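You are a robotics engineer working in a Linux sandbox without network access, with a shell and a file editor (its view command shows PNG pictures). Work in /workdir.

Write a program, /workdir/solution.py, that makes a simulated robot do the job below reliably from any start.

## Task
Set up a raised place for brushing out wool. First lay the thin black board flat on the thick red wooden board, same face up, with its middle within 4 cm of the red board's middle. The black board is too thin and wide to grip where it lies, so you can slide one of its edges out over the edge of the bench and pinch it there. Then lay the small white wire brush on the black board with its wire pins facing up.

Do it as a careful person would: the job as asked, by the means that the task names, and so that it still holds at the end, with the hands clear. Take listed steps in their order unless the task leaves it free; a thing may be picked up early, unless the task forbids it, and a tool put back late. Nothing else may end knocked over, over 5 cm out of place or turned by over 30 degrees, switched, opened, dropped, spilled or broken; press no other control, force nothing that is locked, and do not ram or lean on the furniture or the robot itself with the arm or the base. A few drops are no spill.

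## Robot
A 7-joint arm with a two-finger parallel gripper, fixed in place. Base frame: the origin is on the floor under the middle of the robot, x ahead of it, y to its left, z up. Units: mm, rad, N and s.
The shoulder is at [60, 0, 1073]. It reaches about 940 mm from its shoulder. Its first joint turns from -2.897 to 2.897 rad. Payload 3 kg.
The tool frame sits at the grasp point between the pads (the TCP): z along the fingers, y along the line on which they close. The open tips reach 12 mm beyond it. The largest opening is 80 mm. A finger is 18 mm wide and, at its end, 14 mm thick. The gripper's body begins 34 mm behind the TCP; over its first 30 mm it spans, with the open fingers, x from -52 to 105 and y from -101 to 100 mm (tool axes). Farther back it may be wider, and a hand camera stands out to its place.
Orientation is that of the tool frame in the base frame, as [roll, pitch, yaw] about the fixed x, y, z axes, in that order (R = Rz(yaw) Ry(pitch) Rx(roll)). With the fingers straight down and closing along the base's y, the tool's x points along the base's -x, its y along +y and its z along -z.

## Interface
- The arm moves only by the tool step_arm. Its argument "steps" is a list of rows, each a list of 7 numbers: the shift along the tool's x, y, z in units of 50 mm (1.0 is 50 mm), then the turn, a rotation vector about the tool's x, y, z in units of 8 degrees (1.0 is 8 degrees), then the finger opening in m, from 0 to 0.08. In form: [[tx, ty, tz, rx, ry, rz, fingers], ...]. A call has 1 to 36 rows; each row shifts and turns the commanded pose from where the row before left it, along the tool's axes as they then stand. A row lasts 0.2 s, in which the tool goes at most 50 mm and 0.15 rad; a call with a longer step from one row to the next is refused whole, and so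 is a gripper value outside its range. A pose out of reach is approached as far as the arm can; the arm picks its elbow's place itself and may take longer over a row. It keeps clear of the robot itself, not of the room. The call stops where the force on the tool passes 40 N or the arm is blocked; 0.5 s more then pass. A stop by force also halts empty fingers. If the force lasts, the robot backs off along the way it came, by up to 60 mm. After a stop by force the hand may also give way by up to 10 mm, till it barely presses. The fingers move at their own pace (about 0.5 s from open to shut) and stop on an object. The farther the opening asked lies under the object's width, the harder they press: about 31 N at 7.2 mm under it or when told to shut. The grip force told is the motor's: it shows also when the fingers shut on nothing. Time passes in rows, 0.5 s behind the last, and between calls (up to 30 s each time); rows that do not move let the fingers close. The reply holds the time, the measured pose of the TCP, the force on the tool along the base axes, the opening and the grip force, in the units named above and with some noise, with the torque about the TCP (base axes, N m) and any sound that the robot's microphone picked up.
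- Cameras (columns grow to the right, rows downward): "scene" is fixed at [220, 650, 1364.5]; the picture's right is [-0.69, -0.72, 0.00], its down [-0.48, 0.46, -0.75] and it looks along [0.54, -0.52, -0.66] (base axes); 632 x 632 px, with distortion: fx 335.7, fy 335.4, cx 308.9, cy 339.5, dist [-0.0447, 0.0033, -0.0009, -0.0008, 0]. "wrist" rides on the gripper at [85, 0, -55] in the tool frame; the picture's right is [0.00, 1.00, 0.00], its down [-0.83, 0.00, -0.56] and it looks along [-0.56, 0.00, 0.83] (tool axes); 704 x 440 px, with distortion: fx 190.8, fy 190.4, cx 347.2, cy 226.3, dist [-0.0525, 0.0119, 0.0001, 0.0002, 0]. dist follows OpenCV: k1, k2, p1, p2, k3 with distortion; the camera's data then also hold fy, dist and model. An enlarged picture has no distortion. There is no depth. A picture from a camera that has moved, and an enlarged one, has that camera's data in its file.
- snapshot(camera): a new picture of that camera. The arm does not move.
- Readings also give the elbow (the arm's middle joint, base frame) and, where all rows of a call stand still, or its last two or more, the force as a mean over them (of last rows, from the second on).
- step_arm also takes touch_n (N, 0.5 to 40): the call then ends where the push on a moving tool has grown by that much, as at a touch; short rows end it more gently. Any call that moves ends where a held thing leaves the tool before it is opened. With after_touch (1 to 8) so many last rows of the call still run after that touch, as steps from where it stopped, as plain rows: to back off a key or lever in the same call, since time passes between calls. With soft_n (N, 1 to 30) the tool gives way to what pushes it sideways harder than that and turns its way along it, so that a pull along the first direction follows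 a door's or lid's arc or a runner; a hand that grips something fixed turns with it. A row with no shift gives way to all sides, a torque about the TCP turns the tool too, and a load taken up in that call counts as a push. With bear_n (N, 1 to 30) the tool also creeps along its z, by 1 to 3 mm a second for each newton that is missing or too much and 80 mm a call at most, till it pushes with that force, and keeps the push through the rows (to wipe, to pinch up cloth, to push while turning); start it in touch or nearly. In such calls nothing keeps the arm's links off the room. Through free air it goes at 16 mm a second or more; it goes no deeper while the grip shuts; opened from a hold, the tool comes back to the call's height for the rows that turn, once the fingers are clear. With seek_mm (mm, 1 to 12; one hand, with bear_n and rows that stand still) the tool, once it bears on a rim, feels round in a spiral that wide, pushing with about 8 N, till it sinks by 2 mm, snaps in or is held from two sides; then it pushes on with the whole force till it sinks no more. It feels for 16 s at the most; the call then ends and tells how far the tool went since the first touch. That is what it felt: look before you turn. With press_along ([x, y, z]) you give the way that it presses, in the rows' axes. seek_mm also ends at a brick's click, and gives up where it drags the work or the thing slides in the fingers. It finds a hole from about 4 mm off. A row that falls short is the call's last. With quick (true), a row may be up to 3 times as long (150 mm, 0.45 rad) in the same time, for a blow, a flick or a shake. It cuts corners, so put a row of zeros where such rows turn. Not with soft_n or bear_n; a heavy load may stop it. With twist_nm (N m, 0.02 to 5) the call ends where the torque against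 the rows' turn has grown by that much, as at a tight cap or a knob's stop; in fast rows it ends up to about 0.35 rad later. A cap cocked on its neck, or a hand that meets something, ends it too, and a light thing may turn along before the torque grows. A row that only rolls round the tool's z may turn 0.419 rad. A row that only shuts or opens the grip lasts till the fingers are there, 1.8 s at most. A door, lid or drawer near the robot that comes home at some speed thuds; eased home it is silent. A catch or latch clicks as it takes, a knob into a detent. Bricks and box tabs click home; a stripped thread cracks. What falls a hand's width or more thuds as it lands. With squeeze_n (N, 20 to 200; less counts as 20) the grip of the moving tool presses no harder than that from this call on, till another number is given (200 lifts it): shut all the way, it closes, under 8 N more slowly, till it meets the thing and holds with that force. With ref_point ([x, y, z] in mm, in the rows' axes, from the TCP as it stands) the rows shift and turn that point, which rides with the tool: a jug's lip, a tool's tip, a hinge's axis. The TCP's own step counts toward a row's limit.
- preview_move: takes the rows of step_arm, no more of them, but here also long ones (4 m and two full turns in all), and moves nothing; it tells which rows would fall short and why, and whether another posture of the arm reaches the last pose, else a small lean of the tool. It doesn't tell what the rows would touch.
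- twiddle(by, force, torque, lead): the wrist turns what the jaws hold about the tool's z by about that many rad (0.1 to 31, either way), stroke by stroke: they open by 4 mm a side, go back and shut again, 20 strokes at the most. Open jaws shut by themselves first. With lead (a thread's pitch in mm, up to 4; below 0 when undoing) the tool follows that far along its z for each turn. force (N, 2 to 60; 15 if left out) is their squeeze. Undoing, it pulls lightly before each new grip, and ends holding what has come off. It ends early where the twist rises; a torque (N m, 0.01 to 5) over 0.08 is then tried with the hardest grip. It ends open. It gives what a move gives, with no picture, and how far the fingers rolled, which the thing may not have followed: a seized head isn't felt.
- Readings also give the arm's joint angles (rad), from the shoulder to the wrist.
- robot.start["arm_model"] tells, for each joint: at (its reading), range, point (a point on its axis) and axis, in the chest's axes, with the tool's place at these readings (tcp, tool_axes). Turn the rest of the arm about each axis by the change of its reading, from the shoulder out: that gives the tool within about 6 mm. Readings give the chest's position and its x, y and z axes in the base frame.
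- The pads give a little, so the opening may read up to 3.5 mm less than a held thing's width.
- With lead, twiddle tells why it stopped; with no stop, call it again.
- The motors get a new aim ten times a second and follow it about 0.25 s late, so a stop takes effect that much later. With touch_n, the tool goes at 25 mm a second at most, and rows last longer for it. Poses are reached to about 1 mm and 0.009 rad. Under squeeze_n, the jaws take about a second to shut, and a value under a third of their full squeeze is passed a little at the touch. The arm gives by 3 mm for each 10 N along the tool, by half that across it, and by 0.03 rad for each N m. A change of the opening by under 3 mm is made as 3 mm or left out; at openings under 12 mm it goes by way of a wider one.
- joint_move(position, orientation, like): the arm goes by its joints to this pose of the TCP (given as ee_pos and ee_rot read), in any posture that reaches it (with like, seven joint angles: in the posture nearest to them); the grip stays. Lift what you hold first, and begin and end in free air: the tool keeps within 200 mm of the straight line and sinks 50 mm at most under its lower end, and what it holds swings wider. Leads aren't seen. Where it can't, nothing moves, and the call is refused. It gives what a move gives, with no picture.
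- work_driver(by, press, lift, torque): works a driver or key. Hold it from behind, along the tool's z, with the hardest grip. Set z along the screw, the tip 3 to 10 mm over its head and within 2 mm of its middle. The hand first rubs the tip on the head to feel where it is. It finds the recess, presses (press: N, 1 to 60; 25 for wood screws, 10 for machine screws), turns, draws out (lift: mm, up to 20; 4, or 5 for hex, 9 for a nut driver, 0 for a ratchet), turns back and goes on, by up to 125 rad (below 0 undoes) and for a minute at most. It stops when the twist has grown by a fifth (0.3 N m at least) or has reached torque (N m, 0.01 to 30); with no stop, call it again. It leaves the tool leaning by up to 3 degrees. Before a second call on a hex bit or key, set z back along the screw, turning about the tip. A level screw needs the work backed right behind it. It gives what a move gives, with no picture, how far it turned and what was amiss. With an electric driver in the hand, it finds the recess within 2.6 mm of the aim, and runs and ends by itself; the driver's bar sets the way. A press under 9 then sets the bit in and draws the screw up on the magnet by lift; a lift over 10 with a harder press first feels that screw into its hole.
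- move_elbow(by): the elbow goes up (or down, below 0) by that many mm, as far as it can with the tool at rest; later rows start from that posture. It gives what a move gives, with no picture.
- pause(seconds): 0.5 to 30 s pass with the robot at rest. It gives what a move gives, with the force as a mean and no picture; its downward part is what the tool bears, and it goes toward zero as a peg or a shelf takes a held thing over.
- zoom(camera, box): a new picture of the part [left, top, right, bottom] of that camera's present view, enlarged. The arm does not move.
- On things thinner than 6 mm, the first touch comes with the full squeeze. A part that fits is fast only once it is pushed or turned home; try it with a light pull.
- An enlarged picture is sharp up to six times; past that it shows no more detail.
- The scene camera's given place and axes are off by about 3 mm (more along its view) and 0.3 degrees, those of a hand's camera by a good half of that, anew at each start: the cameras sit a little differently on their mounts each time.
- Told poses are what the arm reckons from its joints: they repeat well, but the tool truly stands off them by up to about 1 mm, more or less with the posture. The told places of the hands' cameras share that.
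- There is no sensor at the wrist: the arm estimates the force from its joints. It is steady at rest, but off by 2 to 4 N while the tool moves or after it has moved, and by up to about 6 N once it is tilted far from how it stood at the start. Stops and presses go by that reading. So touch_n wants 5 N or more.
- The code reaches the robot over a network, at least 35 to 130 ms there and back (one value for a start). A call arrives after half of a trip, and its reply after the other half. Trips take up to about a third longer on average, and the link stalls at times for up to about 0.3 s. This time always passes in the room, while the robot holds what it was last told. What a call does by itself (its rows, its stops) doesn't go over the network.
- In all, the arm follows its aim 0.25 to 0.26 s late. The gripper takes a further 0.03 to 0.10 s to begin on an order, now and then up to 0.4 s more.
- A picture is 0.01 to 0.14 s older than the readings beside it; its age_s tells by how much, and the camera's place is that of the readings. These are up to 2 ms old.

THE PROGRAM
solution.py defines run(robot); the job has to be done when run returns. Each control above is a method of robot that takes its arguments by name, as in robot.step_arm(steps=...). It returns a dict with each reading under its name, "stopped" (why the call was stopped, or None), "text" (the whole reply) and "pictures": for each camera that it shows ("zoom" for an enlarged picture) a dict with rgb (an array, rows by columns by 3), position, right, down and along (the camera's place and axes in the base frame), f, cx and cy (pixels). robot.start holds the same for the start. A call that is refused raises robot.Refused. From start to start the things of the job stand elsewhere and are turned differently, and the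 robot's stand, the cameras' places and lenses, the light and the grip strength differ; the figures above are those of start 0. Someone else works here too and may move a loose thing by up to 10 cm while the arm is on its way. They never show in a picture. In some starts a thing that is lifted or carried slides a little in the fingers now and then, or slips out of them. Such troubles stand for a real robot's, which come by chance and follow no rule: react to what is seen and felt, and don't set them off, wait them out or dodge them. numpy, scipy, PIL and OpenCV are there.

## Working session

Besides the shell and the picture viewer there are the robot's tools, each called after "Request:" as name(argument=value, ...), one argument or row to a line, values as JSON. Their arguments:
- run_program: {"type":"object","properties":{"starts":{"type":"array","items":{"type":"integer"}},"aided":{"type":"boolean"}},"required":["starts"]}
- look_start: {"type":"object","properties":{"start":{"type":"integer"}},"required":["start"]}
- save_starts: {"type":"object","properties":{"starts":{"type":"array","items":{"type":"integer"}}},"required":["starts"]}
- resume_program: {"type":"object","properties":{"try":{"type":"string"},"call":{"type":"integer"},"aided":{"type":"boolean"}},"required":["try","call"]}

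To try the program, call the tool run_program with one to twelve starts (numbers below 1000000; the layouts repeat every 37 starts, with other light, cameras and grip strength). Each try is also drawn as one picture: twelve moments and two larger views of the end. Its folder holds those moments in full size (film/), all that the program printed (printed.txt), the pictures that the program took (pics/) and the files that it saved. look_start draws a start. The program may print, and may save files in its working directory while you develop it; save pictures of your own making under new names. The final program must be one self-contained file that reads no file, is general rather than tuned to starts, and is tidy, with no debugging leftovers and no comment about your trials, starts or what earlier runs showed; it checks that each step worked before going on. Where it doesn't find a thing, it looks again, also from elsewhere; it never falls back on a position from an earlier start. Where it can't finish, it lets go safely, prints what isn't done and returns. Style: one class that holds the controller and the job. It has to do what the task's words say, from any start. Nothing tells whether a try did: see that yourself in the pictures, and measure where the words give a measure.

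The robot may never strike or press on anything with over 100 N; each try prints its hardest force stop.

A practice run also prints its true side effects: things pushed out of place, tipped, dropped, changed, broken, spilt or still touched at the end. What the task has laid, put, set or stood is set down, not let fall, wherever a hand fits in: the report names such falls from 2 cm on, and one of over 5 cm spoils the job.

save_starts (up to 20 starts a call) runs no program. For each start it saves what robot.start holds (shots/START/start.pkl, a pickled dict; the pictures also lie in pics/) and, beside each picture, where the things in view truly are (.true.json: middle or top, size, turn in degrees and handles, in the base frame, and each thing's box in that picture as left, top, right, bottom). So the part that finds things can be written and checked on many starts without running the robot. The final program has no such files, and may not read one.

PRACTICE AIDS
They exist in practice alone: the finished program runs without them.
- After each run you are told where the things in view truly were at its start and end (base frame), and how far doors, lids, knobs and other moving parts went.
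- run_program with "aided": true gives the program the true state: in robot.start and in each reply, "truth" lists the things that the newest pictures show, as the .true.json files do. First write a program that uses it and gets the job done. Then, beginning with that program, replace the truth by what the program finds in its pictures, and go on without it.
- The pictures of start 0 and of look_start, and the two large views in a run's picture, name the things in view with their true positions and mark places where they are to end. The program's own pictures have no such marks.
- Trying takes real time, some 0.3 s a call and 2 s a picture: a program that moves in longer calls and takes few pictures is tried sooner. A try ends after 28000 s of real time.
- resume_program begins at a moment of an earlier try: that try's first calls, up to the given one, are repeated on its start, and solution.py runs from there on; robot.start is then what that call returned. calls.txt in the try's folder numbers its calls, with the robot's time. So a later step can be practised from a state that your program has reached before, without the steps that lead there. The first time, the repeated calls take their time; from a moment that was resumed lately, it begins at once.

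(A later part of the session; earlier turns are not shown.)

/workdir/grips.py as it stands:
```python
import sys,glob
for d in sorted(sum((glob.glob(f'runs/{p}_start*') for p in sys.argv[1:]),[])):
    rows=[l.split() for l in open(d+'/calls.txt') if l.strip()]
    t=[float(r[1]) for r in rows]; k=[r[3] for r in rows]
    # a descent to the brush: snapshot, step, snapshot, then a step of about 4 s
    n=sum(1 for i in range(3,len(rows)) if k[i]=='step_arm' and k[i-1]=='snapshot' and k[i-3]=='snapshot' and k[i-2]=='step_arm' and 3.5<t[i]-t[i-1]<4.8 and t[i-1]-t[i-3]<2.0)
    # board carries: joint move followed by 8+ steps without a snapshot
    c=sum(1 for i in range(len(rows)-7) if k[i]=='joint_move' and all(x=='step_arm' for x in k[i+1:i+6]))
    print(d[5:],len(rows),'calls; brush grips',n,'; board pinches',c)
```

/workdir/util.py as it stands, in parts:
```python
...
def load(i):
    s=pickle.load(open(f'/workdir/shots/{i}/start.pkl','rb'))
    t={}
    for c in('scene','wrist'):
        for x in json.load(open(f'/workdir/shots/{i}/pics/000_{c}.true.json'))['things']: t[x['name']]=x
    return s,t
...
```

```bash
cd /workdir && cp main.py solution.py && for s in 1029 1044; do echo == $s; awk '/> lay_brush/{p=1} p' runs/033_start$s/log.txt | grep -E "gap|lay_brush|BRUSH" | grep -vE "gap (80|79|5[34])\.[0-9]/0" | sed -E 's/ q\[[^]]*\]//' | cut -c1-230; done
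```

```text
== 1029
> lay_brush
    BRUSH white [165.5 679.2 800.1] yaw 314.8 sh 1.00 iv 1.00 ERR [ 0.  -1.1  0.6] -0.2 tilt 0
   56 step_ t97.4 [161.3 679.5 815.4] F[-1.1, -0.2, 1.3] gap 30.0/33.9  HELD [164.8 679.5 813. ] y45.0 tilt0 [800.0, 826.0]
   57 step_ t98.8 [161.6 678.9 857.3] F[0.2, -1.0, -2.1] gap 30.0/33.8  HELD [164.8 679.5 855. ] y45.0 tilt1 [842.0, 868.0]
   58 step_ t100.4 [ 78.1 603.5 856.6] F[-1.9, 0.3, -1.4] gap 0.0/24.6 stopped in row 6: the held thing left the tool; the commande HELD [116.7 625.8 812. ] y44.0 tilt0 [800.0, 825.0]
    BRUSH white [117.9 622.1 800.1] yaw 313.7 sh 0.92 iv 0.70 ERR [ 1.3 -3.7  0.6] -0.3 tilt 0
    BRUSH white [117.9 624.1 800.1] yaw 313.2 sh 0.90 iv 1.00 ERR [ 1.2 -1.6  0.6] -0.8 tilt 0
> lay_brush
    BRUSH white [117.5 624.7 800.1] yaw 313.4 sh 0.98 iv 1.00 ERR [ 0.9 -1.1  0.6] -0.6 tilt 0
   72 step_ t121.0 [114.  624.9 814.7] F[0.5, 1.6, -0.3] gap 30.0/34.3  HELD [117.4 625.1 813. ] y44.0 tilt0 [800.0, 825.0]
   73 step_ t122.4 [113.6 624.9 857.3] F[-0.1, 0.1, -1.2] gap 30.0/34.1  HELD [116.  625.1 855. ] y44.0 tilt0 [843.0, 868.0]
   74 step_ t123.9 [ 33.9 558.2 857.4] F[-0.3, -1.3, -0.1] gap 0.0/25.4 stopped in row 6: the held thing left the tool; the commande HELD [ 67.2 590.4 828. ] y32.0 tilt15 [799.0, 856.0]
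    BRUSH white [ 65.8 596.6 800.1] yaw 297.4 sh 0.70 iv 0.78 ERR [ 0.8 -1.6 -8.4] -1.6 tilt 14
> lay_brush
    BRUSH white [ 62.7 594.2 813.2] yaw 295.0 sh 0.77 iv 1.00 LEANS ERR [-2.4 -4.   4.7] -4.0 tilt 14
    BRUSH white [ 63.8 597.4 800.1] yaw 297.5 sh 0.85 iv 1.00 ERR [-1.2 -0.8 -8.4] -1.5 tilt 14
   90 step_ t143.0 [ 21.5 643.5 815.3] F[-0.3, 1.0, -0.2] gap 61.0/33.9  HELD [ 65.8 597.5 821. ] y29.0 tilt14 [790.0, 852.0]
   91 step_ t144.4 [ 42.7 664.4 816.8] F[-0.5, -0.7, -1.4] gap 61.0/34.2  HELD [ 87.  618.7 822. ] y29.0 tilt14 [792.0, 853.0]
   92 step_ t145.7 [ 42.8 663.9 856.7] F[-0.4, 1.3, -0.9] gap 61.0/34.1  HELD [ 86.3 618.  862. ] y29.0 tilt14 [832.0, 893.0]
   93 step_ t148.5 [-123.4  497.7  857.8] F[1.6, 1.2, -0.7] gap 61.0/34.2  HELD [-67.2 467.4 864. ] y47.0 tilt14 [833.0, 894.0]
   94 step_ t151.1 [-123.7  498.2  839.7] F[0.3, 1.3, 2.4] gap 61.0/34.1  HELD [-68.6 467.4 845. ] y47.0 tilt14 [815.0, 876.0]
    BRUSH white [-68.2 462.6 824.1] yaw 315.3 sh 1.00 iv 1.00 ERR [ 0.4 -1.9 -0.4] 0.3 tilt 0
== 1044
> lay_brush
    BRUSH white [264.5 780.  800.7] yaw 314.9 sh 1.00 iv 1.00 ERR [-0.7  0.1  1.2] -0.1 tilt 0
   46 step_ t78.8 [260.3 780.3 815.7] F[-1.0, -1.6, -0.9] gap 30.3/33.1  HELD [265.2 779.9 812. ] y45.0 tilt0 [800.0, 825.0]
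   47 step_ t80.2 [260.6 779.4 858.1] F[0.0, 0.6, -1.5] gap 30.3/33.1  HELD [265.2 779.9 855. ] y45.0 tilt0 [842.0, 867.0]
   48 step_ t82.1 [150.  678.6 858.2] F[-0.6, -0.4, 0.3] gap 0.0/23.7 stopped in row 8: the held thing left the tool; the commande HELD [188.1 698.6 821. ] y35.0 tilt14 [790.0, 852.0]
    BRUSH white [194.5 692.2 812.9] yaw 299.6 sh 0.68 iv 0.77 LEANS ERR [ 5.  -6.4  4.4] -6.4 tilt 15
    BRUSH white [188.5 695.5 813.2] yaw 303.0 sh 0.98 iv 1.00 LEANS ERR [-1.  -3.1  4.7] -3.0 tilt 15
> lay_brush
    BRUSH white [188.3 697.9 812.8] yaw 305.3 sh 0.89 iv 1.00 LEANS ERR [-1.2 -0.7  4.3] -0.7 tilt 15
   62 step_ t102.6 [184.4 698.8 827.8] F[-1.5, 0.1, 0.8] gap 31.3/32.7  HELD [188.8 699.3 821. ] y36.0 tilt15 [789.0, 853.0]
   63 step_ t104.1 [207.8 717.8 829.7] F[-0.9, -1.2, 0.4] gap 31.3/32.7  HELD [212.1 718.4 823. ] y36.0 tilt15 [791.0, 855.0]
   64 step_ t105.5 [207.5 717.6 869. ] F[-0.5, -1.6, -1.3] gap 31.3/32.9  HELD [212.1 718.4 863. ] y36.0 tilt15 [831.0, 894.0]
   65 step_ t108.2 [ 26.9 565.9 869.9] F[-0.4, -0.1, -1.0] gap 30.9/32.7  HELD [ 30.4 566.4 863. ] y45.0 tilt12 [834.0, 892.0]
   66 step_ t111.4 [ 26.7 567.1 850.7] F[0.8, -0.7, -0.3] gap 30.9/33.0 stopped in row 13: the force on the tool changed by as much  HELD [ 31.1 567.1 844. ] y44.0 tilt11 [816.0, 871.0]
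   67 step_ t112.1 [ 26.4 566.  854.6] F[0.4, -0.4, -0.7] gap 30.9/32.9  HELD [ 30.4 566.4 848. ] y44.0 tilt11 [820.0, 875.0]
   68 step_ t113.8 [ 26.2 566.4 849.9] F[-0.7, -1.2, -1.4] gap 30.6/33.3 stopped in row 5: the force on the tool changed by as much a HELD [ 30.4 566.4 843. ] y44.0 tilt10 [818.0, 869.0]
    BRUSH white [ 32.  565.9 824.7] yaw 312.5 sh 0.91 iv 1.00 ERR [ 1.6 -1.9  0.2] 0.5 tilt 0
```

```bash
cd /workdir && cat > exp/replay.py <<'E'
import numpy as np
from scipy.spatial.transform import Rotation
def run(robot):
    def show(tag, o):
        t = [x for x in o.get('truth') or [] if x['name'].startswith('wire')]
        print(tag, o['time_s'], o['ee_pos'], o['ee_rot'], 'F', o['force'], 'gap', o['finger_gap'], o['finger_force'], o.get('stopped'),
              [(x['centre'], x['yaw'], x['tilt']) for x in t])
        return o
    o = show('start', robot.start)
    o = show('shut', robot.step_arm(steps=[[0]*6+[0.0]]*3))
    R = Rotation.from_euler('xyz', o['ee_rot']).as_matrix()
    up = (np.array([0, 0, 42/4]) @ R / 50).tolist()
    o = show('lift', robot.step_arm(steps=[up+[0,0,0,0.0]]*4))
    d = np.array([459-o['ee_pos'][0], 488-o['ee_pos'][1], 0]); d = d/np.linalg.norm(d)*22
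    for k in range(3):
        o = show('carry', robot.step_arm(steps=[(d @ R/50).tolist()+[0,0,0,0.0]]*4))
E
cp exp/replay.py solution.py
awk '/> lay_brush/{p=1} p' runs/033_start1040/log.txt | grep -E "gap|lay_brush|BRUSH|choose" | sed -E 's/ q\[[^]]*\]//' | cut -c1-250
python3 - <<'E'
import json,numpy as np
for n in ['062','081','100','119']:
    j=json.load(open(f'runs/031_start1040/pics/{n}_wrist.json'))
    print(n,j['position'],j['along'],j['right'])
E
```

```text
> lay_brush
  < choose_grip {'spot': [-54.5, np.float64(-32.94704790911304)], 'heading': 1.57, 'lean': 0.17, 'width': 60.5, 'opening': 80.0, 'merit': -19.36, 'number': 16.0}
   40 joint t73.3 [165.4 831.1 970.1] F[-0.7, 3.0, -0.3] gap 80.0/0.0  
   41 step_ t74.5 [165.1 831.2 890.6] F[1.1, 0.5, 1.7] gap 80.0/0.0  
    BRUSH white [214.  877.5 800.2] yaw 314.9 sh 0.98 iv 1.00 ERR [-0.2 -2.8  0.7] -0.1 tilt 0
   43 step_ t75.9 [160.  844.5 849.3] F[-1.1, 1.2, 1.7] gap 80.0/0.1  
  < choose_grip {'spot': [-54.5, np.float64(-32.94704790911304)], 'heading': 1.57, 'lean': 0.17, 'width': 60.5, 'opening': 80.0, 'merit': -19.36, 'number': 16.0}
   45 step_ t77.0 [159.2 844.1 889.3] F[0.7, 1.4, 0.8] gap 80.0/0.0  
   46 step_ t77.8 [159.8 831.3 889.4] F[0.3, 2.6, 0.1] gap 80.0/0.1  
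    BRUSH white [155.5 886.9 800.2] yaw 315.2 sh 0.99 iv 1.00 ERR [-0.1 -2.6  0.7] 0.2 tilt 0
  < choose_grip {'spot': [-54.5, np.float64(-34.5614753069812)], 'heading': 1.57, 'lean': 0.35, 'width': 60.5, 'opening': 80.0, 'merit': -23.73, 'number': 24.0}
   48 step_ t79.2 [101.2 825.8 887.4] F[0.2, 1.2, 0.4] gap 80.0/0.1  
    BRUSH white [155.3 886.8 800.2] yaw 315.0 sh 0.91 iv 1.00 ERR [-0.3 -2.7  0.7] 0.0 tilt 0
   50 step_ t80.7 [101.1 852.3 850.6] F[0.2, 0.5, 0.7] gap 80.0/0.0  
   52 step_ t84.8 [100.6 851.7 817. ] F[1.3, 0.6, 0.6] gap 80.0/0.1  
   53 step_ t86.1 [100.6 851.7 817. ] F[1.4, 0.4, 0.6] gap 60.5/30.9  HELD [153.4 888.8 813. ] y44.0 tilt0 [800.0, 825.0]
   54 step_ t87.6 [100.6 850.9 859.2] F[0.4, 2.1, -1.3] gap 60.5/30.7  HELD [152.7 888.1 855. ] y44.0 tilt0 [842.0, 867.0]
   55 step_ t90.8 [-72.4 631.4 859.3] F[0.4, 0.2, -0.7] gap 60.5/30.8  HELD [-19.8 667.5 855. ] y44.0 tilt0 [842.0, 867.0]
   56 step_ t93.3 [-73.3 632.2 841.6] F[1.8, 2.9, 3.0] gap 60.5/30.6  HELD [-20.5 668.2 837. ] y44.0 tilt0 [824.0, 850.0]
   57 step_ t94.7 [-72.2 632.2 839.7] F[0.6, 1.9, 0.5] gap 80.0/0.0  
   58 step_ t95.8 [-72.7 631.7 880. ] F[-1.2, 2.0, 0.7] gap 80.0/0.1  
   59 step_ t97.0 [-72.4 631.7 970.6] F[-0.1, 1.5, -0.2] gap 80.0/0.0  
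   60 joint t101.4 [ -16.7  727.9 1009.2] F[1.6, 0.1, -0.3] gap 80.0/0.0  
    BRUSH white [-15.1 666.6 824.2] yaw 313.8 sh 0.89 iv 1.00 ERR [ 5.4 -1.6 -0.3] -0.2 tilt 0
062 [775.1, 581.7, 944.7] [0.0473, 0.0418, -0.998] [0.6727, -0.74, 0.0008]
081 [764.6, 574.0, 947.9] [0.1345, 0.1251, -0.9829] [0.6841, -0.7294, 0.0009]
100 [765.1, 576.3, 949.1] [0.139, 0.1222, -0.9827] [0.6622, -0.7493, 0.0005]
119 [767.4, 584.6, 945.7] [0.0485, 0.0407, -0.9979] [0.6222, -0.7828, -0.0017]
```

Request:
resume_program(
  try="031_start1040",
  call=52,
  aided=true,
)

```text
start 1040: the program ran to its end; ended at 92 s after 5 calls; force stops 0; side effects: none; picture: runs/034_start1040/film.png
truly, at the start (base frame, mm): black sorting board middle [665.0, 241.0, 803.0], turned -45.0 degrees; red wooden board middle [459.0, 488.0, 809.0], turned 45.0 degrees; wire slicker brush middle [774.0, 471.0, 812.0], turned 45.0 degrees
truly, at the end (base frame, mm): black sorting board middle [459.0, 486.0, 821.0], turned -45.0 degrees; red wooden board middle [459.0, 488.0, 809.0], turned 45.0 degrees; wire slicker brush middle [816.0, 548.0, 812.0], turned 44.0 degrees; cross-tip screwdriver middle [515.0, 671.0, 813.0], turned -41.0 degrees; thin gap gauge middle [553.0, 724.0, 807.0], turned -48.0 degrees; hand brush middle [597.0, 852.0, 839.0], turned -39.0 degrees; wool scale tare button middle [352.0, 847.0, 819.0], slid to -0.0 (shut 0.0, open 2.0)
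truly, parts that move: tool drawer slides from 0 (shut) to 300 (open) mm: 0 at the start, 0 to 0 on the way, 0 at the end; wool scale tare button slides from 0 (shut) to 2 (open) mm: -0 at the start, -0 to -0 on the way, -0 at the end; card drawer slides from 0 (shut) to 300 (open) mm: 0 at the start, 0 to 0 on the way, 0 at the end; small drum turns from 0 (shut) to 360 (open) degrees: 0 at the start, 0 to 0 on the way, 0 at the end; wing drawer slides from 0 (shut) to 300 (open) mm: 0 at the start, 0 to 0 on the way, 0 at the end
start 85.0 [751.0, 559.1, 817.7] [3.14, -0.662, 0.738] F [1.0, 2.9, 0.0] gap 80.0 0.0 None [([818.0, 545.0, 812.0], 43.0, 0)]
shut 86.3 [751.0, 559.2, 818.2] [3.141, -0.662, 0.738] F [0.9, 3.2, 0.7] gap 60.5 30.4 None [([816.0, 547.0, 813.0], 42.0, 0)]
lift 87.8 [751.2, 559.2, 860.6] [3.14, -0.662, 0.738] F [0.2, 1.9, -0.9] gap 10.9 0.1 stopped in row 4: the held thing left the tool; the commanded pose is now the measured one [([816.0, 548.0, 812.0], 44.0, 0)]
carry 89.3 [665.6, 538.7, 860.5] [3.14, -0.663, 0.739] F [-0.8, 2.4, 1.4] gap 0.0 24.6 None [([816.0, 548.0, 812.0], 44.0, 0)]
carry 90.8 [580.9, 517.7, 861.4] [3.14, -0.663, 0.739] F [-0.1, 1.4, 0.5] gap 0.0 24.0 None [([816.0, 548.0, 812.0], 44.0, 0)]
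carry 92.1 [495.1, 496.1, 861.6] [3.14, -0.665, 0.738] F [0.2, 0.8, 1.6] gap 0.0 24.4 None [([816.0, 548.0, 812.0], 44.0, 0)]
```

```bash
cd /workdir && cat > exp/replay.py <<'E'
import numpy as np
from scipy.spatial.transform import Rotation
def run(robot):
    def show(tag, o):
        t = [x for x in o.get('truth') or [] if x['name'].startswith('wire')]
        print(tag, o['time_s'], o['ee_pos'], 'gap', o['finger_gap'], o['finger_force'], (o.get('stopped') or '')[:50],
              [(x['centre'], x['yaw'], x['tilt'], x['foot_top_z']) for x in t])
        return o
    o = show('start', robot.start)
    o = show('shut', robot.step_arm(steps=[[0]*6+[0.0]]*3))
    R = Rotation.from_euler('xyz', o['ee_rot']).as_matrix()
    up = (np.array([0, 0, 4.2]) @ R / 50).tolist()
    for k in range(10):
        o = show('lift', robot.step_arm(steps=[up+[0,0,0,0.0]]))
        if o['finger_gap'] < 40: break
E
cp exp/replay.py solution.py
```

```text
(no output)
```

Request:
resume_program(
  try="031_start1040",
  call=52,
  aided=true,
)

```text
start 1040: the program ran to its end; ended at 91 s after 8 calls; force stops 0; side effects: none; picture: runs/035_start1040/film.png
truly, at the start (base frame, mm): black sorting board middle [665.0, 241.0, 803.0], turned -45.0 degrees; red wooden board middle [459.0, 488.0, 809.0], turned 45.0 degrees; wire slicker brush middle [774.0, 471.0, 812.0], turned 45.0 degrees
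truly, at the end (base frame, mm): black sorting board middle [459.0, 486.0, 821.0], turned -45.0 degrees; red wooden board middle [459.0, 488.0, 809.0], turned 45.0 degrees; wire slicker brush middle [814.0, 543.0, 812.0], turned 43.0 degrees; hand brush middle [597.0, 852.0, 839.0], turned -39.0 degrees; cross-tip screwdriver middle [515.0, 671.0, 813.0], turned -41.0 degrees; thin gap gauge middle [553.0, 724.0, 807.0], turned -48.0 degrees; doffer pin middle [1006.0, 577.0, 809.0], turned -45.0 degrees; matted lump of wool middle [1012.0, 851.0, 813.0]; small drum middle [1121.0, 435.0, 889.0], turned to 0.0 degrees (shut 0.0, open 360.0); white wool lock middle [859.0, 943.0, 823.0]; drum carder middle [1165.0, 466.0, 877.0], turned -45.0 degrees; wool basket middle [770.0, 997.0, 865.0], turned -42.0 degrees
truly, parts that move: small drum turns from 0 (shut) to 360 (open) degrees: 0 at the start, 0 to 0 on the way, 0 at the end
start 85.0 [751.0, 559.1, 817.7] gap 80.0 0.0  [([818.0, 545.0, 812.0], 43.0, 0, [800.0, 825.0])]
shut 86.3 [751.0, 559.2, 818.2] gap 60.5 30.4  [([816.0, 547.0, 813.0], 42.0, 0, [800.0, 825.0])]
lift 87.1 [751.0, 559.1, 821.8] gap 60.5 30.8  [([816.0, 547.0, 816.0], 42.0, 0, [804.0, 829.0])]
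lift 87.8 [750.9, 559.0, 826.4] gap 60.5 31.3  [([816.0, 547.0, 821.0], 42.0, 0, [808.0, 833.0])]
lift 88.6 [751.2, 559.0, 830.4] gap 60.5 30.7  [([816.0, 547.0, 825.0], 42.0, 0, [812.0, 837.0])]
lift 89.3 [751.3, 558.8, 835.3] gap 60.5 31.3  [([816.0, 547.0, 829.0], 42.0, 0, [817.0, 842.0])]
lift 90.0 [751.2, 559.0, 838.7] gap 60.5 31.0  [([816.0, 547.0, 833.0], 42.0, 0, [820.0, 846.0])]
lift 90.8 [751.2, 558.9, 844.2] gap 61.2 0.0  [([814.0, 544.0, 814.0], 43.0, 1, [800.0, 828.0])]
lift 91.3 [751.3, 558.9, 845.0] gap 0.0 23.9 stopped in row 1: the held thing left the tool; th [([814.0, 543.0, 812.0], 43.0, 0, [800.0, 825.0])]
```

```bash
cd /workdir && cp main.py solution.py && cmp solution.py runs/032_start1058/solution.py && echo same && grep -nE "open\(|truth|pickle|import " solution.py; python3 -m pyflakes solution.py 2>&1 | head; awk 'length>120' solution.py | wc -l
```

```text
same
6:from collections import Counter
7:from itertools import product
8:from types import SimpleNamespace as Record
10:import cv2
11:import numpy as np
12:from scipy.spatial.transform import Rotation
python3.13: No module named pyflakes
0
```

Request:
run_program(
  starts=[1059,1060,1061,1062,1063,1064,1065,1066,1067,1068,1069,1070],
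)

```text
start 1059: the program ran to its end; ended at 122 s after 70 calls; force stops 0; side effects: none; picture: runs/036_start1059/film.png
truly, at the start (base frame, mm): black sorting board middle [700.0, 135.0, 803.0], turned -45.0 degrees; red wooden board middle [495.0, 382.0, 809.0], turned 45.0 degrees; wire slicker brush middle [809.0, 364.0, 812.0], turned 45.0 degrees; cross-tip screwdriver middle [550.0, 565.0, 813.0], turned -41.0 degrees
truly, at the end (base frame, mm): black sorting board middle [493.0, 379.0, 821.0], turned -45.0 degrees; red wooden board middle [495.0, 382.0, 809.0], turned 45.0 degrees; wire slicker brush middle [490.0, 379.0, 837.0], turned 45.0 degrees; cross-tip screwdriver middle [550.0, 565.0, 813.0], turned -41.0 degrees; thin gap gauge middle [589.0, 618.0, 807.0], turned -48.0 degrees; hand brush middle [633.0, 746.0, 839.0], turned -39.0 degrees; wool scale tare button middle [388.0, 741.0, 819.0], slid to -0.0 (shut 0.0, open 2.0)
truly, parts that move: tool drawer slides from 0 (shut) to 300 (open) mm: 0 at the start, 0 to 0 on the way, 0 at the end; wool scale tare button slides from 0 (shut) to 2 (open) mm: -0 at the start, -0 to -0 on the way, -0 at the end; small drum turns from 0 (shut) to 360 (open) degrees: 0 at the start, 0 to 0 on the way, 0 at the end; pulley side front block screw turns from 0 (shut) to 360 (open) degrees: -0 at the start, -0 to -0 on the way, -0 at the end; card drawer slides from 0 (shut) to 300 (open) mm: 0 at the start, 0 to 0 on the way, 0 at the end; pulley side rear cap screw turns from 0 (shut) to 360 (open) degrees: -0 at the start, -0 to -0 on the way, -0 at the end; pulley side bearing block slides from -2 (shut) to 4 (open) mm: 0.1 at the start, 0.1 to 0.1 on the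 way, 0.1 at the end; pulley side front cap screw turns from 0 (shut) to 360 (open) degrees: -0 at the start, -0 to -0 on the way, -0 at the end
Done.

start 1060: the program ran to its end; ended at 155 s after 85 calls; force stops 0; side effects: none; picture: runs/036_start1060/film.png
truly, at the start (base frame, mm): black sorting board middle [629.0, 205.0, 803.0], turned -45.0 degrees; red wooden board middle [424.0, 453.0, 809.0], turned 45.0 degrees; wire slicker brush middle [739.0, 435.0, 812.0], turned 45.0 degrees
truly, at the end (base frame, mm): black sorting board middle [426.0, 454.0, 821.0], turned -45.0 degrees; red wooden board middle [424.0, 453.0, 809.0], turned 45.0 degrees; wire slicker brush middle [426.0, 458.0, 837.0], turned 45.0 degrees; cross-tip screwdriver middle [480.0, 636.0, 813.0], turned -41.0 degrees; thin gap gauge middle [518.0, 688.0, 807.0], turned -48.0 degrees; hand brush middle [562.0, 817.0, 839.0], turned -39.0 degrees; wool scale tare button middle [317.0, 811.0, 819.0], slid to -0.0 (shut 0.0, open 2.0)
truly, parts that move: tool drawer slides from 0 (shut) to 300 (open) mm: 0 at the start, 0 to 0 on the way, 0 at the end; wool scale tare button slides from 0 (shut) to 2 (open) mm: -0 at the start, -0 to -0 on the way, -0 at the end; pulley side front cap screw turns from 0 (shut) to 360 (open) degrees: -0 at the start, -0 to -0 on the way, -0 at the end; pulley side rear cap screw turns from 0 (shut) to 360 (open) degrees: -0 at the start, -0 to -0 on the way, -0 at the end; small drum turns from 0 (shut) to 360 (open) degrees: 0 at the start, 0 to 0 on the way, 0 at the end; front cap screw turns from 0 (shut) to 360 (open) degrees: -0 at the start, -0 to -0 on the way, -0 at the end; card drawer slides from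 0 (shut) to 300 (open) mm: 0 at the start, 0 to 0 on the way, 0 at the end; pulley side bearing block slides from -2 (shut) to 4 (open) mm: 0.1 at the start, 0.1 to 0.1 on the way, 0.1 at the end
Done.

start 1061: the program ran to its end; ended at 94 s after 54 calls; force stops 0; side effects: none; picture: runs/036_start1061/film.png
truly, at the start (base frame, mm): black sorting board middle [559.0, 205.0, 803.0], turned -45.0 degrees; red wooden board middle [353.0, 453.0, 809.0], turned 45.0 degrees; wire slicker brush middle [668.0, 435.0, 812.0], turned 45.0 degrees; cross-tip screwdriver middle [409.0, 636.0, 813.0], turned -41.0 degrees
truly, at the end (base frame, mm): black sorting board middle [354.0, 452.0, 821.0], turned -45.0 degrees; red wooden board middle [353.0, 453.0, 809.0], turned 45.0 degrees; wire slicker brush middle [354.0, 451.0, 837.0], turned 45.0 degrees; cross-tip screwdriver middle [409.0, 636.0, 813.0], turned -41.0 degrees; thin gap gauge middle [447.0, 688.0, 807.0], turned -48.0 degrees; hand brush middle [491.0, 817.0, 839.0], turned -39.0 degrees; wool scale tare button middle [246.0, 811.0, 819.0], slid to -0.0 (shut 0.0, open 2.0)
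truly, parts that move: tool drawer slides from 0 (shut) to 300 (open) mm: 0 at the start, 0 to 0 on the way, 0 at the end; wool scale tare button slides from 0 (shut) to 2 (open) mm: -0 at the start, -0 to -0 on the way, -0 at the end; pulley side front cap screw turns from 0 (shut) to 360 (open) degrees: -0 at the start, -0 to -0 on the way, -0 at the end; small drum turns from 0 (shut) to 360 (open) degrees: 0 at the start, 0 to 0 on the way, 0 at the end; card drawer slides from 0 (shut) to 300 (open) mm: 0 at the start, 0 to 0 on the way, 0 at the end; pulley side front block screw turns from 0 (shut) to 360 (open) degrees: -0 at the start, -0 to -0 on the way, -0 at the end; pulley side bearing block slides from -2 (shut) to 4 (open) mm: 0.1 at the start, 0.1 to 0.1 on the way, 0.1 at the end
Done.

start 1062: the program ran to its end; ended at 96 s after 56 calls; force stops 0; side effects: none; picture: runs/036_start1062/film.png
truly, at the start (base frame, mm): black sorting board middle [629.0, 64.0, 803.0], turned -45.0 degrees; red wooden board middle [424.0, 311.0, 809.0], turned 45.0 degrees; wire slicker brush middle [739.0, 294.0, 812.0], turned 45.0 degrees; cross-tip screwdriver middle [480.0, 494.0, 813.0], turned -41.0 degrees; tool drawer middle [382.0, 439.0, 695.0], slid to 0.0 (shut 0.0, open 300.0); wool scale tare button middle [317.0, 670.0, 819.0], slid to -0.0 (shut 0.0, open 2.0); thin gap gauge middle [518.0, 547.0, 807.0], turned -48.0 degrees
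truly, at the end (base frame, mm): black sorting board middle [421.0, 311.0, 821.0], turned -45.0 degrees; red wooden board middle [424.0, 311.0, 809.0], turned 45.0 degrees; wire slicker brush middle [426.0, 311.0, 837.0], turned 44.0 degrees; cross-tip screwdriver middle [480.0, 494.0, 813.0], turned -41.0 degrees; thin gap gauge middle [518.0, 547.0, 807.0], turned -48.0 degrees; tool drawer middle [382.0, 439.0, 695.0], slid to 0.0 (shut 0.0, open 300.0); hand brush middle [562.0, 675.0, 839.0], turned -39.0 degrees; wool scale tare button middle [317.0, 670.0, 819.0], slid to -0.0 (shut 0.0, open 2.0)
truly, parts that move: tool drawer slides from 0 (shut) to 300 (open) mm: 0 at the start, 0 to 0 on the way, 0 at the end; wool scale tare button slides from 0 (shut) to 2 (open) mm: -0 at the start, -0 to -0 on the way, -0 at the end; card drawer slides from 0 (shut) to 300 (open) mm: 0 at the start, 0 to 0 on the way, 0 at the end; small drum turns from 0 (shut) to 360 (open) degrees: 0 at the start, 0 to 0 on the way, 0 at the end; wing drawer slides from 0 (shut) to 300 (open) mm: 0 at the start, 0 to 0 on the way, 0 at the end; pulley side bearing block slides from -2 (shut) to 4 (open) mm: 0.1 at the start, 0.1 to 0.1 on the way, 0.1 at the end; pulley side rear cap screw turns from 0 (shut) to 360 (open) degrees: -0 at the start, -0 to -0 on the way, -0 at the end; pulley side front block screw turns from 0 (shut) to 360 (open) degrees: -0 at the start, -0 to -0 on the way, -0 at the end
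Done.

start 1063: the program ran to its end; ended at 116 s after 66 calls; force stops 0; side effects: none; picture: runs/036_start1063/film.png
truly, at the start (base frame, mm): black sorting board middle [488.0, 205.0, 803.0], turned -45.0 degrees; red wooden board middle [283.0, 453.0, 809.0], turned 45.0 degrees; wire slicker brush middle [598.0, 435.0, 812.0], turned 45.0 degrees; card drawer middle [594.0, 227.0, 695.0], slid to 0.0 (shut 0.0, open 300.0)
truly, at the end (base frame, mm): black sorting board middle [282.0, 449.0, 821.0], turned -45.0 degrees; red wooden board middle [283.0, 453.0, 809.0], turned 45.0 degrees; wire slicker brush middle [282.0, 445.0, 837.0], turned 45.0 degrees; cross-tip screwdriver middle [338.0, 635.0, 813.0], turned -41.0 degrees; thin gap gauge middle [377.0, 688.0, 807.0], turned -48.0 degrees; hand brush middle [421.0, 817.0, 839.0], turned -39.0 degrees; wool scale tare button middle [176.0, 811.0, 819.0], slid to -0.0 (shut 0.0, open 2.0)
truly, parts that move: card drawer slides from 0 (shut) to 300 (open) mm: 0 at the start, 0 to 0 on the way, 0 at the end; wool scale tare button slides from 0 (shut) to 2 (open) mm: -0 at the start, -0 to -0 on the way, -0 at the end; small drum turns from 0 (shut) to 360 (open) degrees: 0 at the start, 0 to 0 on the way, 0 at the end; pulley side front block screw turns from 0 (shut) to 360 (open) degrees: -0 at the start, -0 to -0 on the way, -0 at the end; tool drawer slides from 0 (shut) to 300 (open) mm: 0 at the start, 0 to 0 on the way, 0 at the end; pulley side bearing block slides from -2 (shut) to 4 (open) mm: 0.1 at the start, 0.1 to 0.1 on the way, 0.1 at the end; pulley side rear block screw turns from 0 (shut) to 360 (open) degrees: -0 at the start, -0 to -0 on the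 way, -0 at the end
Done.

start 1064: the program ran to its end; ended at 130 s after 80 calls; force stops 0; side effects: none; picture: runs/036_start1064/film.png
truly, at the start (base frame, mm): black sorting board middle [488.0, 134.0, 803.0], turned -45.0 degrees; red wooden board middle [283.0, 382.0, 809.0], turned 45.0 degrees; wire slicker brush middle [598.0, 364.0, 812.0], turned 45.0 degrees; cross-tip screwdriver middle [338.0, 565.0, 813.0], turned -41.0 degrees; thin gap gauge middle [377.0, 617.0, 807.0], turned -48.0 degrees; hand brush middle [421.0, 746.0, 839.0], turned -39.0 degrees; tool drawer middle [241.0, 509.0, 695.0], slid to 0.0 (shut 0.0, open 300.0); wool scale tare button middle [176.0, 740.0, 819.0], slid to -0.0 (shut 0.0, open 2.0)
truly, at the end (base frame, mm): black sorting board middle [283.0, 379.0, 821.0], turned -45.0 degrees; red wooden board middle [283.0, 382.0, 809.0], turned 45.0 degrees; wire slicker brush middle [282.0, 379.0, 837.0], turned 45.0 degrees; cross-tip screwdriver middle [338.0, 565.0, 813.0], turned -41.0 degrees; thin gap gauge middle [377.0, 617.0, 807.0], turned -48.0 degrees; tool drawer middle [241.0, 509.0, 695.0], slid to 0.0 (shut 0.0, open 300.0); hand brush middle [421.0, 746.0, 839.0], turned -39.0 degrees; wool scale tare button middle [176.0, 740.0, 819.0], slid to -0.0 (shut 0.0, open 2.0)
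truly, parts that move: tool drawer slides from 0 (shut) to 300 (open) mm: 0 at the start, 0 to 0 on the way, 0 at the end; wool scale tare button slides from 0 (shut) to 2 (open) mm: -0 at the start, -0 to -0 on the way, -0 at the end; card drawer slides from 0 (shut) to 300 (open) mm: 0 at the start, 0 to 0 on the way, 0 at the end; small drum turns from 0 (shut) to 360 (open) degrees: 0 at the start, 0 to 0 on the way, 0 at the end; wing drawer slides from 0 (shut) to 300 (open) mm: 0 at the start, 0 to 0 on the way, 0 at the end; pulley side bearing block slides from -2 (shut) to 4 (open) mm: 0.1 at the start, 0.1 to 0.1 on the way, 0.1 at the end; pulley side rear cap screw turns from 0 (shut) to 360 (open) degrees: -0 at the start, -0 to -0 on the way, -0 at the end; pulley side front block screw turns from 0 (shut) to 360 (open) degrees: -0 at the start, -0 to -0 on the way, -0 at the end
Done.

start 1065: the program ran to its end; ended at 116 s after 70 calls; force stops 0; side effects: none; picture: runs/036_start1065/film.png
truly, at the start (base frame, mm): black sorting board middle [559.0, 135.0, 803.0], turned -45.0 degrees; red wooden board middle [353.0, 382.0, 809.0], turned 45.0 degrees; wire slicker brush middle [668.0, 364.0, 812.0], turned 45.0 degrees
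truly, at the end (base frame, mm): black sorting board middle [351.0, 383.0, 821.0], turned -45.0 degrees; red wooden board middle [353.0, 382.0, 809.0], turned 45.0 degrees; wire slicker brush middle [351.0, 382.0, 837.0], turned 47.0 degrees; cross-tip screwdriver middle [409.0, 565.0, 813.0], turned -41.0 degrees; thin gap gauge middle [447.0, 617.0, 807.0], turned -48.0 degrees; hand brush middle [491.0, 746.0, 839.0], turned -39.0 degrees; wool scale tare button middle [246.0, 741.0, 819.0], slid to -0.0 (shut 0.0, open 2.0)
truly, parts that move: tool drawer slides from 0 (shut) to 300 (open) mm: 0 at the start, 0 to 0 on the way, 0 at the end; wool scale tare button slides from 0 (shut) to 2 (open) mm: -0 at the start, -0 to -0 on the way, -0 at the end; small drum turns from 0 (shut) to 360 (open) degrees: 0 at the start, 0 to 0 on the way, 0 at the end; card drawer slides from 0 (shut) to 300 (open) mm: 0 at the start, 0 to 0 on the way, 0 at the end; pulley side bearing block slides from -2 (shut) to 4 (open) mm: 0.1 at the start, 0.1 to 0.1 on the way, 0.1 at the end; pulley side front block screw turns from 0 (shut) to 360 (open) degrees: -0 at the start, -0 to -0 on the way, -0 at the end; pulley side rear block screw turns from 0 (shut) to 360 (open) degrees: -0 at the start, -0 to -0 on the way, -0 at the end; large drum turns from 0 (shut) to 360 (open) degrees: 0 at the start, 0 to 0 on the way, 0 at the end
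Done.

start 1066: the program ran to its end; ended at 127 s after 77 calls; force stops 0; side effects: none; picture: runs/036_start1066/film.png
truly, at the start (base frame, mm): black sorting board middle [488.0, 135.0, 803.0], turned -45.0 degrees; red wooden board middle [283.0, 382.0, 809.0], turned 45.0 degrees; wire slicker brush middle [597.0, 364.0, 812.0], turned 45.0 degrees; cross-tip screwdriver middle [338.0, 565.0, 813.0], turned -41.0 degrees; wool scale tare button middle [176.0, 741.0, 819.0], slid to -0.0 (shut 0.0, open 2.0); thin gap gauge middle [377.0, 617.0, 807.0], turned -48.0 degrees; tool drawer middle [241.0, 510.0, 695.0], slid to 0.0 (shut 0.0, open 300.0)
truly, at the end (base frame, mm): black sorting board middle [282.0, 382.0, 821.0], turned -45.0 degrees; red wooden board middle [283.0, 382.0, 809.0], turned 45.0 degrees; wire slicker brush middle [282.0, 385.0, 837.0], turned 45.0 degrees; cross-tip screwdriver middle [338.0, 565.0, 813.0], turned -41.0 degrees; thin gap gauge middle [377.0, 617.0, 807.0], turned -48.0 degrees; hand brush middle [421.0, 746.0, 839.0], turned -39.0 degrees; wool scale tare button middle [176.0, 741.0, 819.0], slid to -0.0 (shut 0.0, open 2.0)
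truly, parts that move: wool scale tare button slides from 0 (shut) to 2 (open) mm: -0 at the start, -0 to -0 on the way, -0 at the end; tool drawer slides from 0 (shut) to 300 (open) mm: 0 at the start, 0 to 0 on the way, 0 at the end; pulley side front cap screw turns from 0 (shut) to 360 (open) degrees: -0 at the start, -0 to -0 on the way, -0 at the end; pulley side rear cap screw turns from 0 (shut) to 360 (open) degrees: -0 at the start, -0 to -0 on the way, -0 at the end; small drum turns from 0 (shut) to 360 (open) degrees: 0 at the start, 0 to 0 on the way, 0 at the end; card drawer slides from 0 (shut) to 300 (open) mm: 0 at the start, 0 to 0 on the way, 0 at the end; pulley side bearing block slides from -2 (shut) to 4 (open) mm: 0.1 at the start, 0.1 to 0.1 on the way, 0.1 at the end; pulley side front block screw turns from 0 (shut) to 360 (open) degrees: -0 at the start, -0 to -0 on the way, -0 at the end
Done.

start 1067: the program ran to its end; ended at 93 s after 54 calls; force stops 0; side effects: none; picture: runs/036_start1067/film.png
truly, at the start (base frame, mm): black sorting board middle [594.0, 170.0, 803.0], turned -45.0 degrees; red wooden board middle [389.0, 417.0, 809.0], turned 45.0 degrees; wire slicker brush middle [703.0, 400.0, 812.0], turned 45.0 degrees; card drawer middle [700.0, 192.0, 695.0], slid to 0.0 (shut 0.0, open 300.0)
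truly, at the end (base frame, mm): black sorting board middle [387.0, 419.0, 821.0], turned -45.0 degrees; red wooden board middle [389.0, 417.0, 809.0], turned 45.0 degrees; wire slicker brush middle [390.0, 415.0, 837.0], turned 45.0 degrees; cross-tip screwdriver middle [444.0, 600.0, 813.0], turned -41.0 degrees; thin gap gauge middle [483.0, 653.0, 807.0], turned -48.0 degrees; hand brush middle [527.0, 781.0, 839.0], turned -39.0 degrees; wool scale tare button middle [282.0, 776.0, 819.0], slid to -0.0 (shut 0.0, open 2.0)
truly, parts that move: card drawer slides from 0 (shut) to 300 (open) mm: 0 at the start, 0 to 0 on the way, 0 at the end; wool scale tare button slides from 0 (shut) to 2 (open) mm: -0 at the start, -0 to -0 on the way, -0 at the end; small drum turns from 0 (shut) to 360 (open) degrees: 0 at the start, 0 to 0 on the way, 0 at the end; tool drawer slides from 0 (shut) to 300 (open) mm: 0 at the start, 0 to 0 on the way, 0 at the end; pulley side bearing block slides from -2 (shut) to 4 (open) mm: 0.1 at the start, 0.1 to 0.1 on the way, 0.1 at the end; pulley side rear cap screw turns from 0 (shut) to 360 (open) degrees: -0 at the start, -0 to -0 on the way, -0 at the end; pulley side front block screw turns from 0 (shut) to 360 (open) degrees: -0 at the start, -0 to -0 on the way, -0 at the end
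Done.

start 1068: the program ran to its end; ended at 109 s after 60 calls; force stops 0; side effects: none; picture: runs/036_start1068/film.png
truly, at the start (base frame, mm): black sorting board middle [559.0, 135.0, 803.0], turned -45.0 degrees; red wooden board middle [353.0, 382.0, 809.0], turned 45.0 degrees; wire slicker brush middle [668.0, 364.0, 812.0], turned 45.0 degrees; cross-tip screwdriver middle [409.0, 565.0, 813.0], turned -41.0 degrees; tool drawer middle [311.0, 510.0, 695.0], slid to 0.0 (shut 0.0, open 300.0); thin gap gauge middle [447.0, 617.0, 807.0], turned -48.0 degrees
truly, at the end (base frame, mm): black sorting board middle [352.0, 382.0, 821.0], turned -45.0 degrees; red wooden board middle [353.0, 382.0, 809.0], turned 45.0 degrees; wire slicker brush middle [350.0, 382.0, 837.0], turned 45.0 degrees; cross-tip screwdriver middle [409.0, 565.0, 813.0], turned -41.0 degrees; thin gap gauge middle [447.0, 617.0, 807.0], turned -48.0 degrees; hand brush middle [491.0, 746.0, 839.0], turned -39.0 degrees; wool scale tare button middle [246.0, 741.0, 819.0], slid to -0.0 (shut 0.0, open 2.0)
truly, parts that move: tool drawer slides from 0 (shut) to 300 (open) mm: 0 at the start, 0 to 0 on the way, 0 at the end; wool scale tare button slides from 0 (shut) to 2 (open) mm: -0 at the start, -0 to -0 on the way, -0 at the end; pulley side front cap screw turns from 0 (shut) to 360 (open) degrees: -0 at the start, -0 to -0 on the way, -0 at the end; pulley side rear cap screw turns from 0 (shut) to 360 (open) degrees: -0 at the start, -0 to -0 on the way, -0 at the end; small drum turns from 0 (shut) to 360 (open) degrees: 0 at the start, 0 to 0 on the way, 0 at the end; card drawer slides from 0 (shut) to 300 (open) mm: 0 at the start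, 0 to 0 on the way, 0 at the end; pulley side front block screw turns from 0 (shut) to 360 (open) degrees: -0 at the start, -0 to -0 on the way, -0 at the end; pulley side bearing block slides from -2 (shut) to 4 (open) mm: 0.1 at the start, 0.1 to 0.1 on the way, 0.1 at the end
Done.

start 1069: the program ran to its end; ended at 93 s after 54 calls; force stops 0; side effects: none; picture: runs/036_start1069/film.png
truly, at the start (base frame, mm): black sorting board middle [559.0, 64.0, 803.0], turned -45.0 degrees; red wooden board middle [354.0, 311.0, 809.0], turned 45.0 degrees; wire slicker brush middle [668.0, 293.0, 812.0], turned 45.0 degrees; cross-tip screwdriver middle [409.0, 494.0, 813.0], turned -41.0 degrees
truly, at the end (base frame, mm): black sorting board middle [352.0, 311.0, 821.0], turned -45.0 degrees; red wooden board middle [354.0, 311.0, 809.0], turned 45.0 degrees; wire slicker brush middle [351.0, 312.0, 837.0], turned 45.0 degrees; cross-tip screwdriver middle [409.0, 494.0, 813.0], turned -41.0 degrees; thin gap gauge middle [447.0, 547.0, 807.0], turned -48.0 degrees; hand brush middle [492.0, 675.0, 839.0], turned -39.0 degrees; wool scale tare button middle [247.0, 670.0, 819.0], slid to -0.0 (shut 0.0, open 2.0)
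truly, parts that move: wool scale tare button slides from 0 (shut) to 2 (open) mm: -0 at the start, -0 to -0 on the way, -0 at the end; small drum turns from 0 (shut) to 360 (open) degrees: 0 at the start, 0 to 0 on the way, 0 at the end; tool drawer slides from 0 (shut) to 300 (open) mm: 0 at the start, 0 to 0 on the way, 0 at the end; card drawer slides from 0 (shut) to 300 (open) mm: 0 at the start, 0 to 0 on the way, 0 at the end; pulley side bearing block slides from -2 (shut) to 4 (open) mm: 0.1 at the start, 0.1 to 0.1 on the way, 0.1 at the end; pulley side front block screw turns from 0 (shut) to 360 (open) degrees: -0 at the start, -0 to -0 on the way, -0 at the end
Done.

start 1070: the program ran to its end; ended at 97 s after 54 calls; force stops 0; side effects: none; picture: runs/036_start1070/film.png
truly, at the start (base frame, mm): black sorting board middle [559.0, 135.0, 803.0], turned -45.0 degrees; red wooden board middle [353.0, 382.0, 809.0], turned 45.0 degrees; wire slicker brush middle [668.0, 364.0, 812.0], turned 45.0 degrees
truly, at the end (base frame, mm): black sorting board middle [353.0, 382.0, 821.0], turned -45.0 degrees; red wooden board middle [353.0, 382.0, 809.0], turned 45.0 degrees; wire slicker brush middle [354.0, 380.0, 837.0], turned 45.0 degrees; cross-tip screwdriver middle [409.0, 565.0, 813.0], turned -41.0 degrees; thin gap gauge middle [447.0, 617.0, 807.0], turned -48.0 degrees; hand brush middle [491.0, 746.0, 839.0], turned -39.0 degrees; wool scale tare button middle [246.0, 741.0, 819.0], slid to -0.0 (shut 0.0, open 2.0)
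truly, parts that move: tool drawer slides from 0 (shut) to 300 (open) mm: 0 at the start, 0 to 0 on the way, 0 at the end; wool scale tare button slides from 0 (shut) to 2 (open) mm: -0 at the start, -0 to -0 on the way, -0 at the end; small drum turns from 0 (shut) to 360 (open) degrees: 0 at the start, 0 to 0 on the way, 0 at the end; pulley side front block screw turns from 0 (shut) to 360 (open) degrees: -0 at the start, -0 to -0 on the way, -0 at the end; card drawer slides from 0 (shut) to 300 (open) mm: 0 at the start, 0 to 0 on the way, 0 at the end; pulley side bearing block slides from -2 (shut) to 4 (open) mm: 0.1 at the start, 0.1 to 0.1 on the way, 0.1 at the end; pulley side rear block screw turns from 0 (shut) to 360 (open) degrees: -0 at the start, -0 to -0 on the way, -0 at the end; pulley side rear cap screw turns from 0 (shut) to 360 (open) degrees: -0 at the start, -0 to -0 on the way, -0 at the end
Done.
```

```bash
cd /workdir && python3 grips.py 036; awk '{printf "%s:%s%s ", $1,$2,substr($4,1,2)}' runs/036_start1060/calls.txt; echo; cmp solution.py runs/036_start1070/solution.py && echo same
python3 - <<'E'
import glob
from PIL import Image, ImageDraw
ds=sorted(sum((glob.glob(f'runs/{p}_start*') for p in ('030','031','032','036')),[]))
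w,h=220,150
W=Image.new('RGB',(w*8,h*6))
for i,d in enumerate(ds):
    f=sorted(glob.glob(d+'/pics/*_wrist.png'))[-1]
    im=Image.open(f).convert('RGB').crop((150,20,560,300)).resize((w,h)); ImageDraw.Draw(im).text((3,3),d[-4:],fill=(255,255,0))
    W.paste(im,((i%8)*w,(i//8)*h))
W.save('tmp_ends.png')
E
```

```text
036_start1059 70 calls; brush grips 2 ; board pinches 1
036_start1060 85 calls; brush grips 3 ; board pinches 1
036_start1061 54 calls; brush grips 1 ; board pinches 1
036_start1062 56 calls; brush grips 1 ; board pinches 1
036_start1063 66 calls; brush grips 1 ; board pinches 1
036_start1064 80 calls; brush grips 2 ; board pinches 1
036_start1065 70 calls; brush grips 2 ; board pinches 1
036_start1066 77 calls; brush grips 1 ; board pinches 1
036_start1067 54 calls; brush grips 1 ; board pinches 1
036_start1068 60 calls; brush grips 1 ; board pinches 1
036_start1069 54 calls; brush grips 1 ; board pinches 1
036_start1070 54 calls; brush grips 1 ; board pinches 1
1:3.7jo 2:3.9sn 3:6.0st 4:6.2sn 5:8.4st 6:8.5sn 7:9.8st 8:16.1st 9:16.9st 10:19.5st 11:20.3st 12:21.4st 13:23.5st 14:23.6sn 15:27.2jo 16:28.9st 17:30.7st 18:32.3st 19:33.9st 20:35.4st 21:42.8st 22:45.5st 23:47.8st 24:49.2st 25:51.6st 26:53.3st 27:56.5jo 28:56.6sn 29:59.2st 30:59.3sn 31:60.6st 32:63.2st 33:65.7st 34:66.5st 35:67.6st 36:69.2st 37:69.4sn 38:72.0st 39:72.1sn 40:77.5jo 41:78.7st 42:78.9sn 43:80.3st 44:80.5sn 45:84.6st 46:86.0st 47:87.5st 48:89.2st 49:90.4st 50:91.5st 51:96.7jo 52:96.8sn 53:99.5st 54:99.7sn 55:104.9jo 56:106.2st 57:106.3sn 58:107.8st 59:107.9sn 60:112.0st 61:113.5st 62:114.9st 63:116.4st 64:118.0st 65:119.3st 66:120.3st 67:125.3jo 68:125.5sn 69:128.3st 70:128.5sn 71:132.1jo 72:133.3st 73:133.4sn 74:134.9st 75:135.0sn 76:139.1st 77:140.5st 78:142.0st 79:145.2st 80:148.2st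 81:149.6st 82:150.9st 83:152.1st 84:155.1jo 85:155.2sn 
same
```

View /workdir/tmp_ends.png

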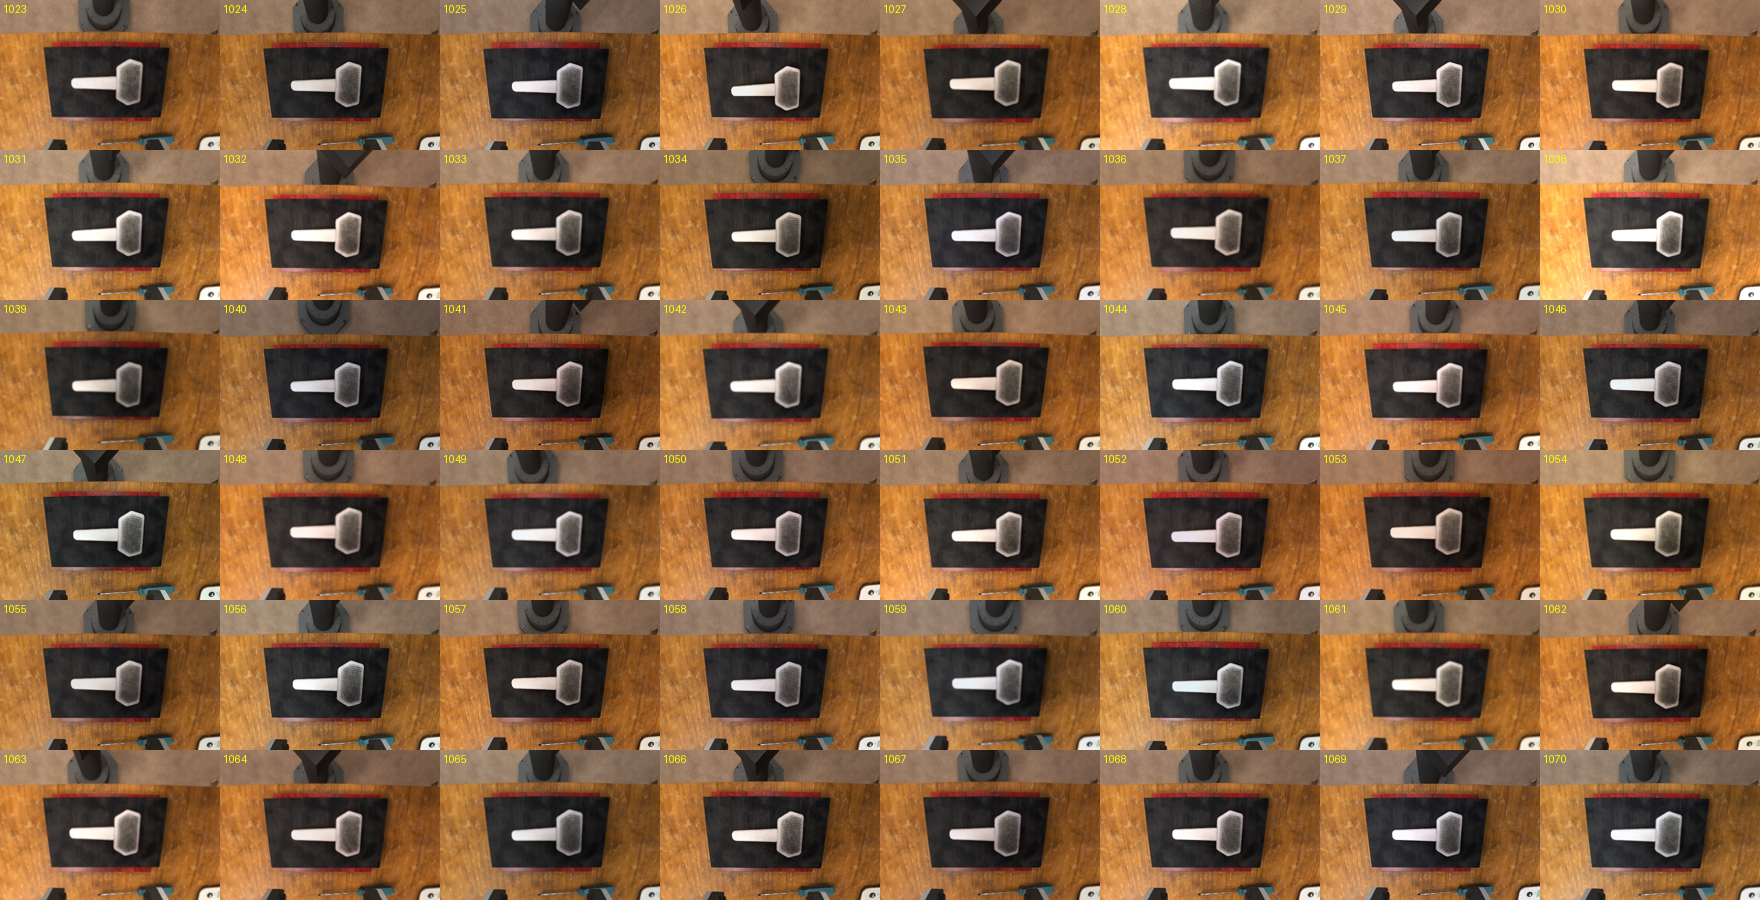

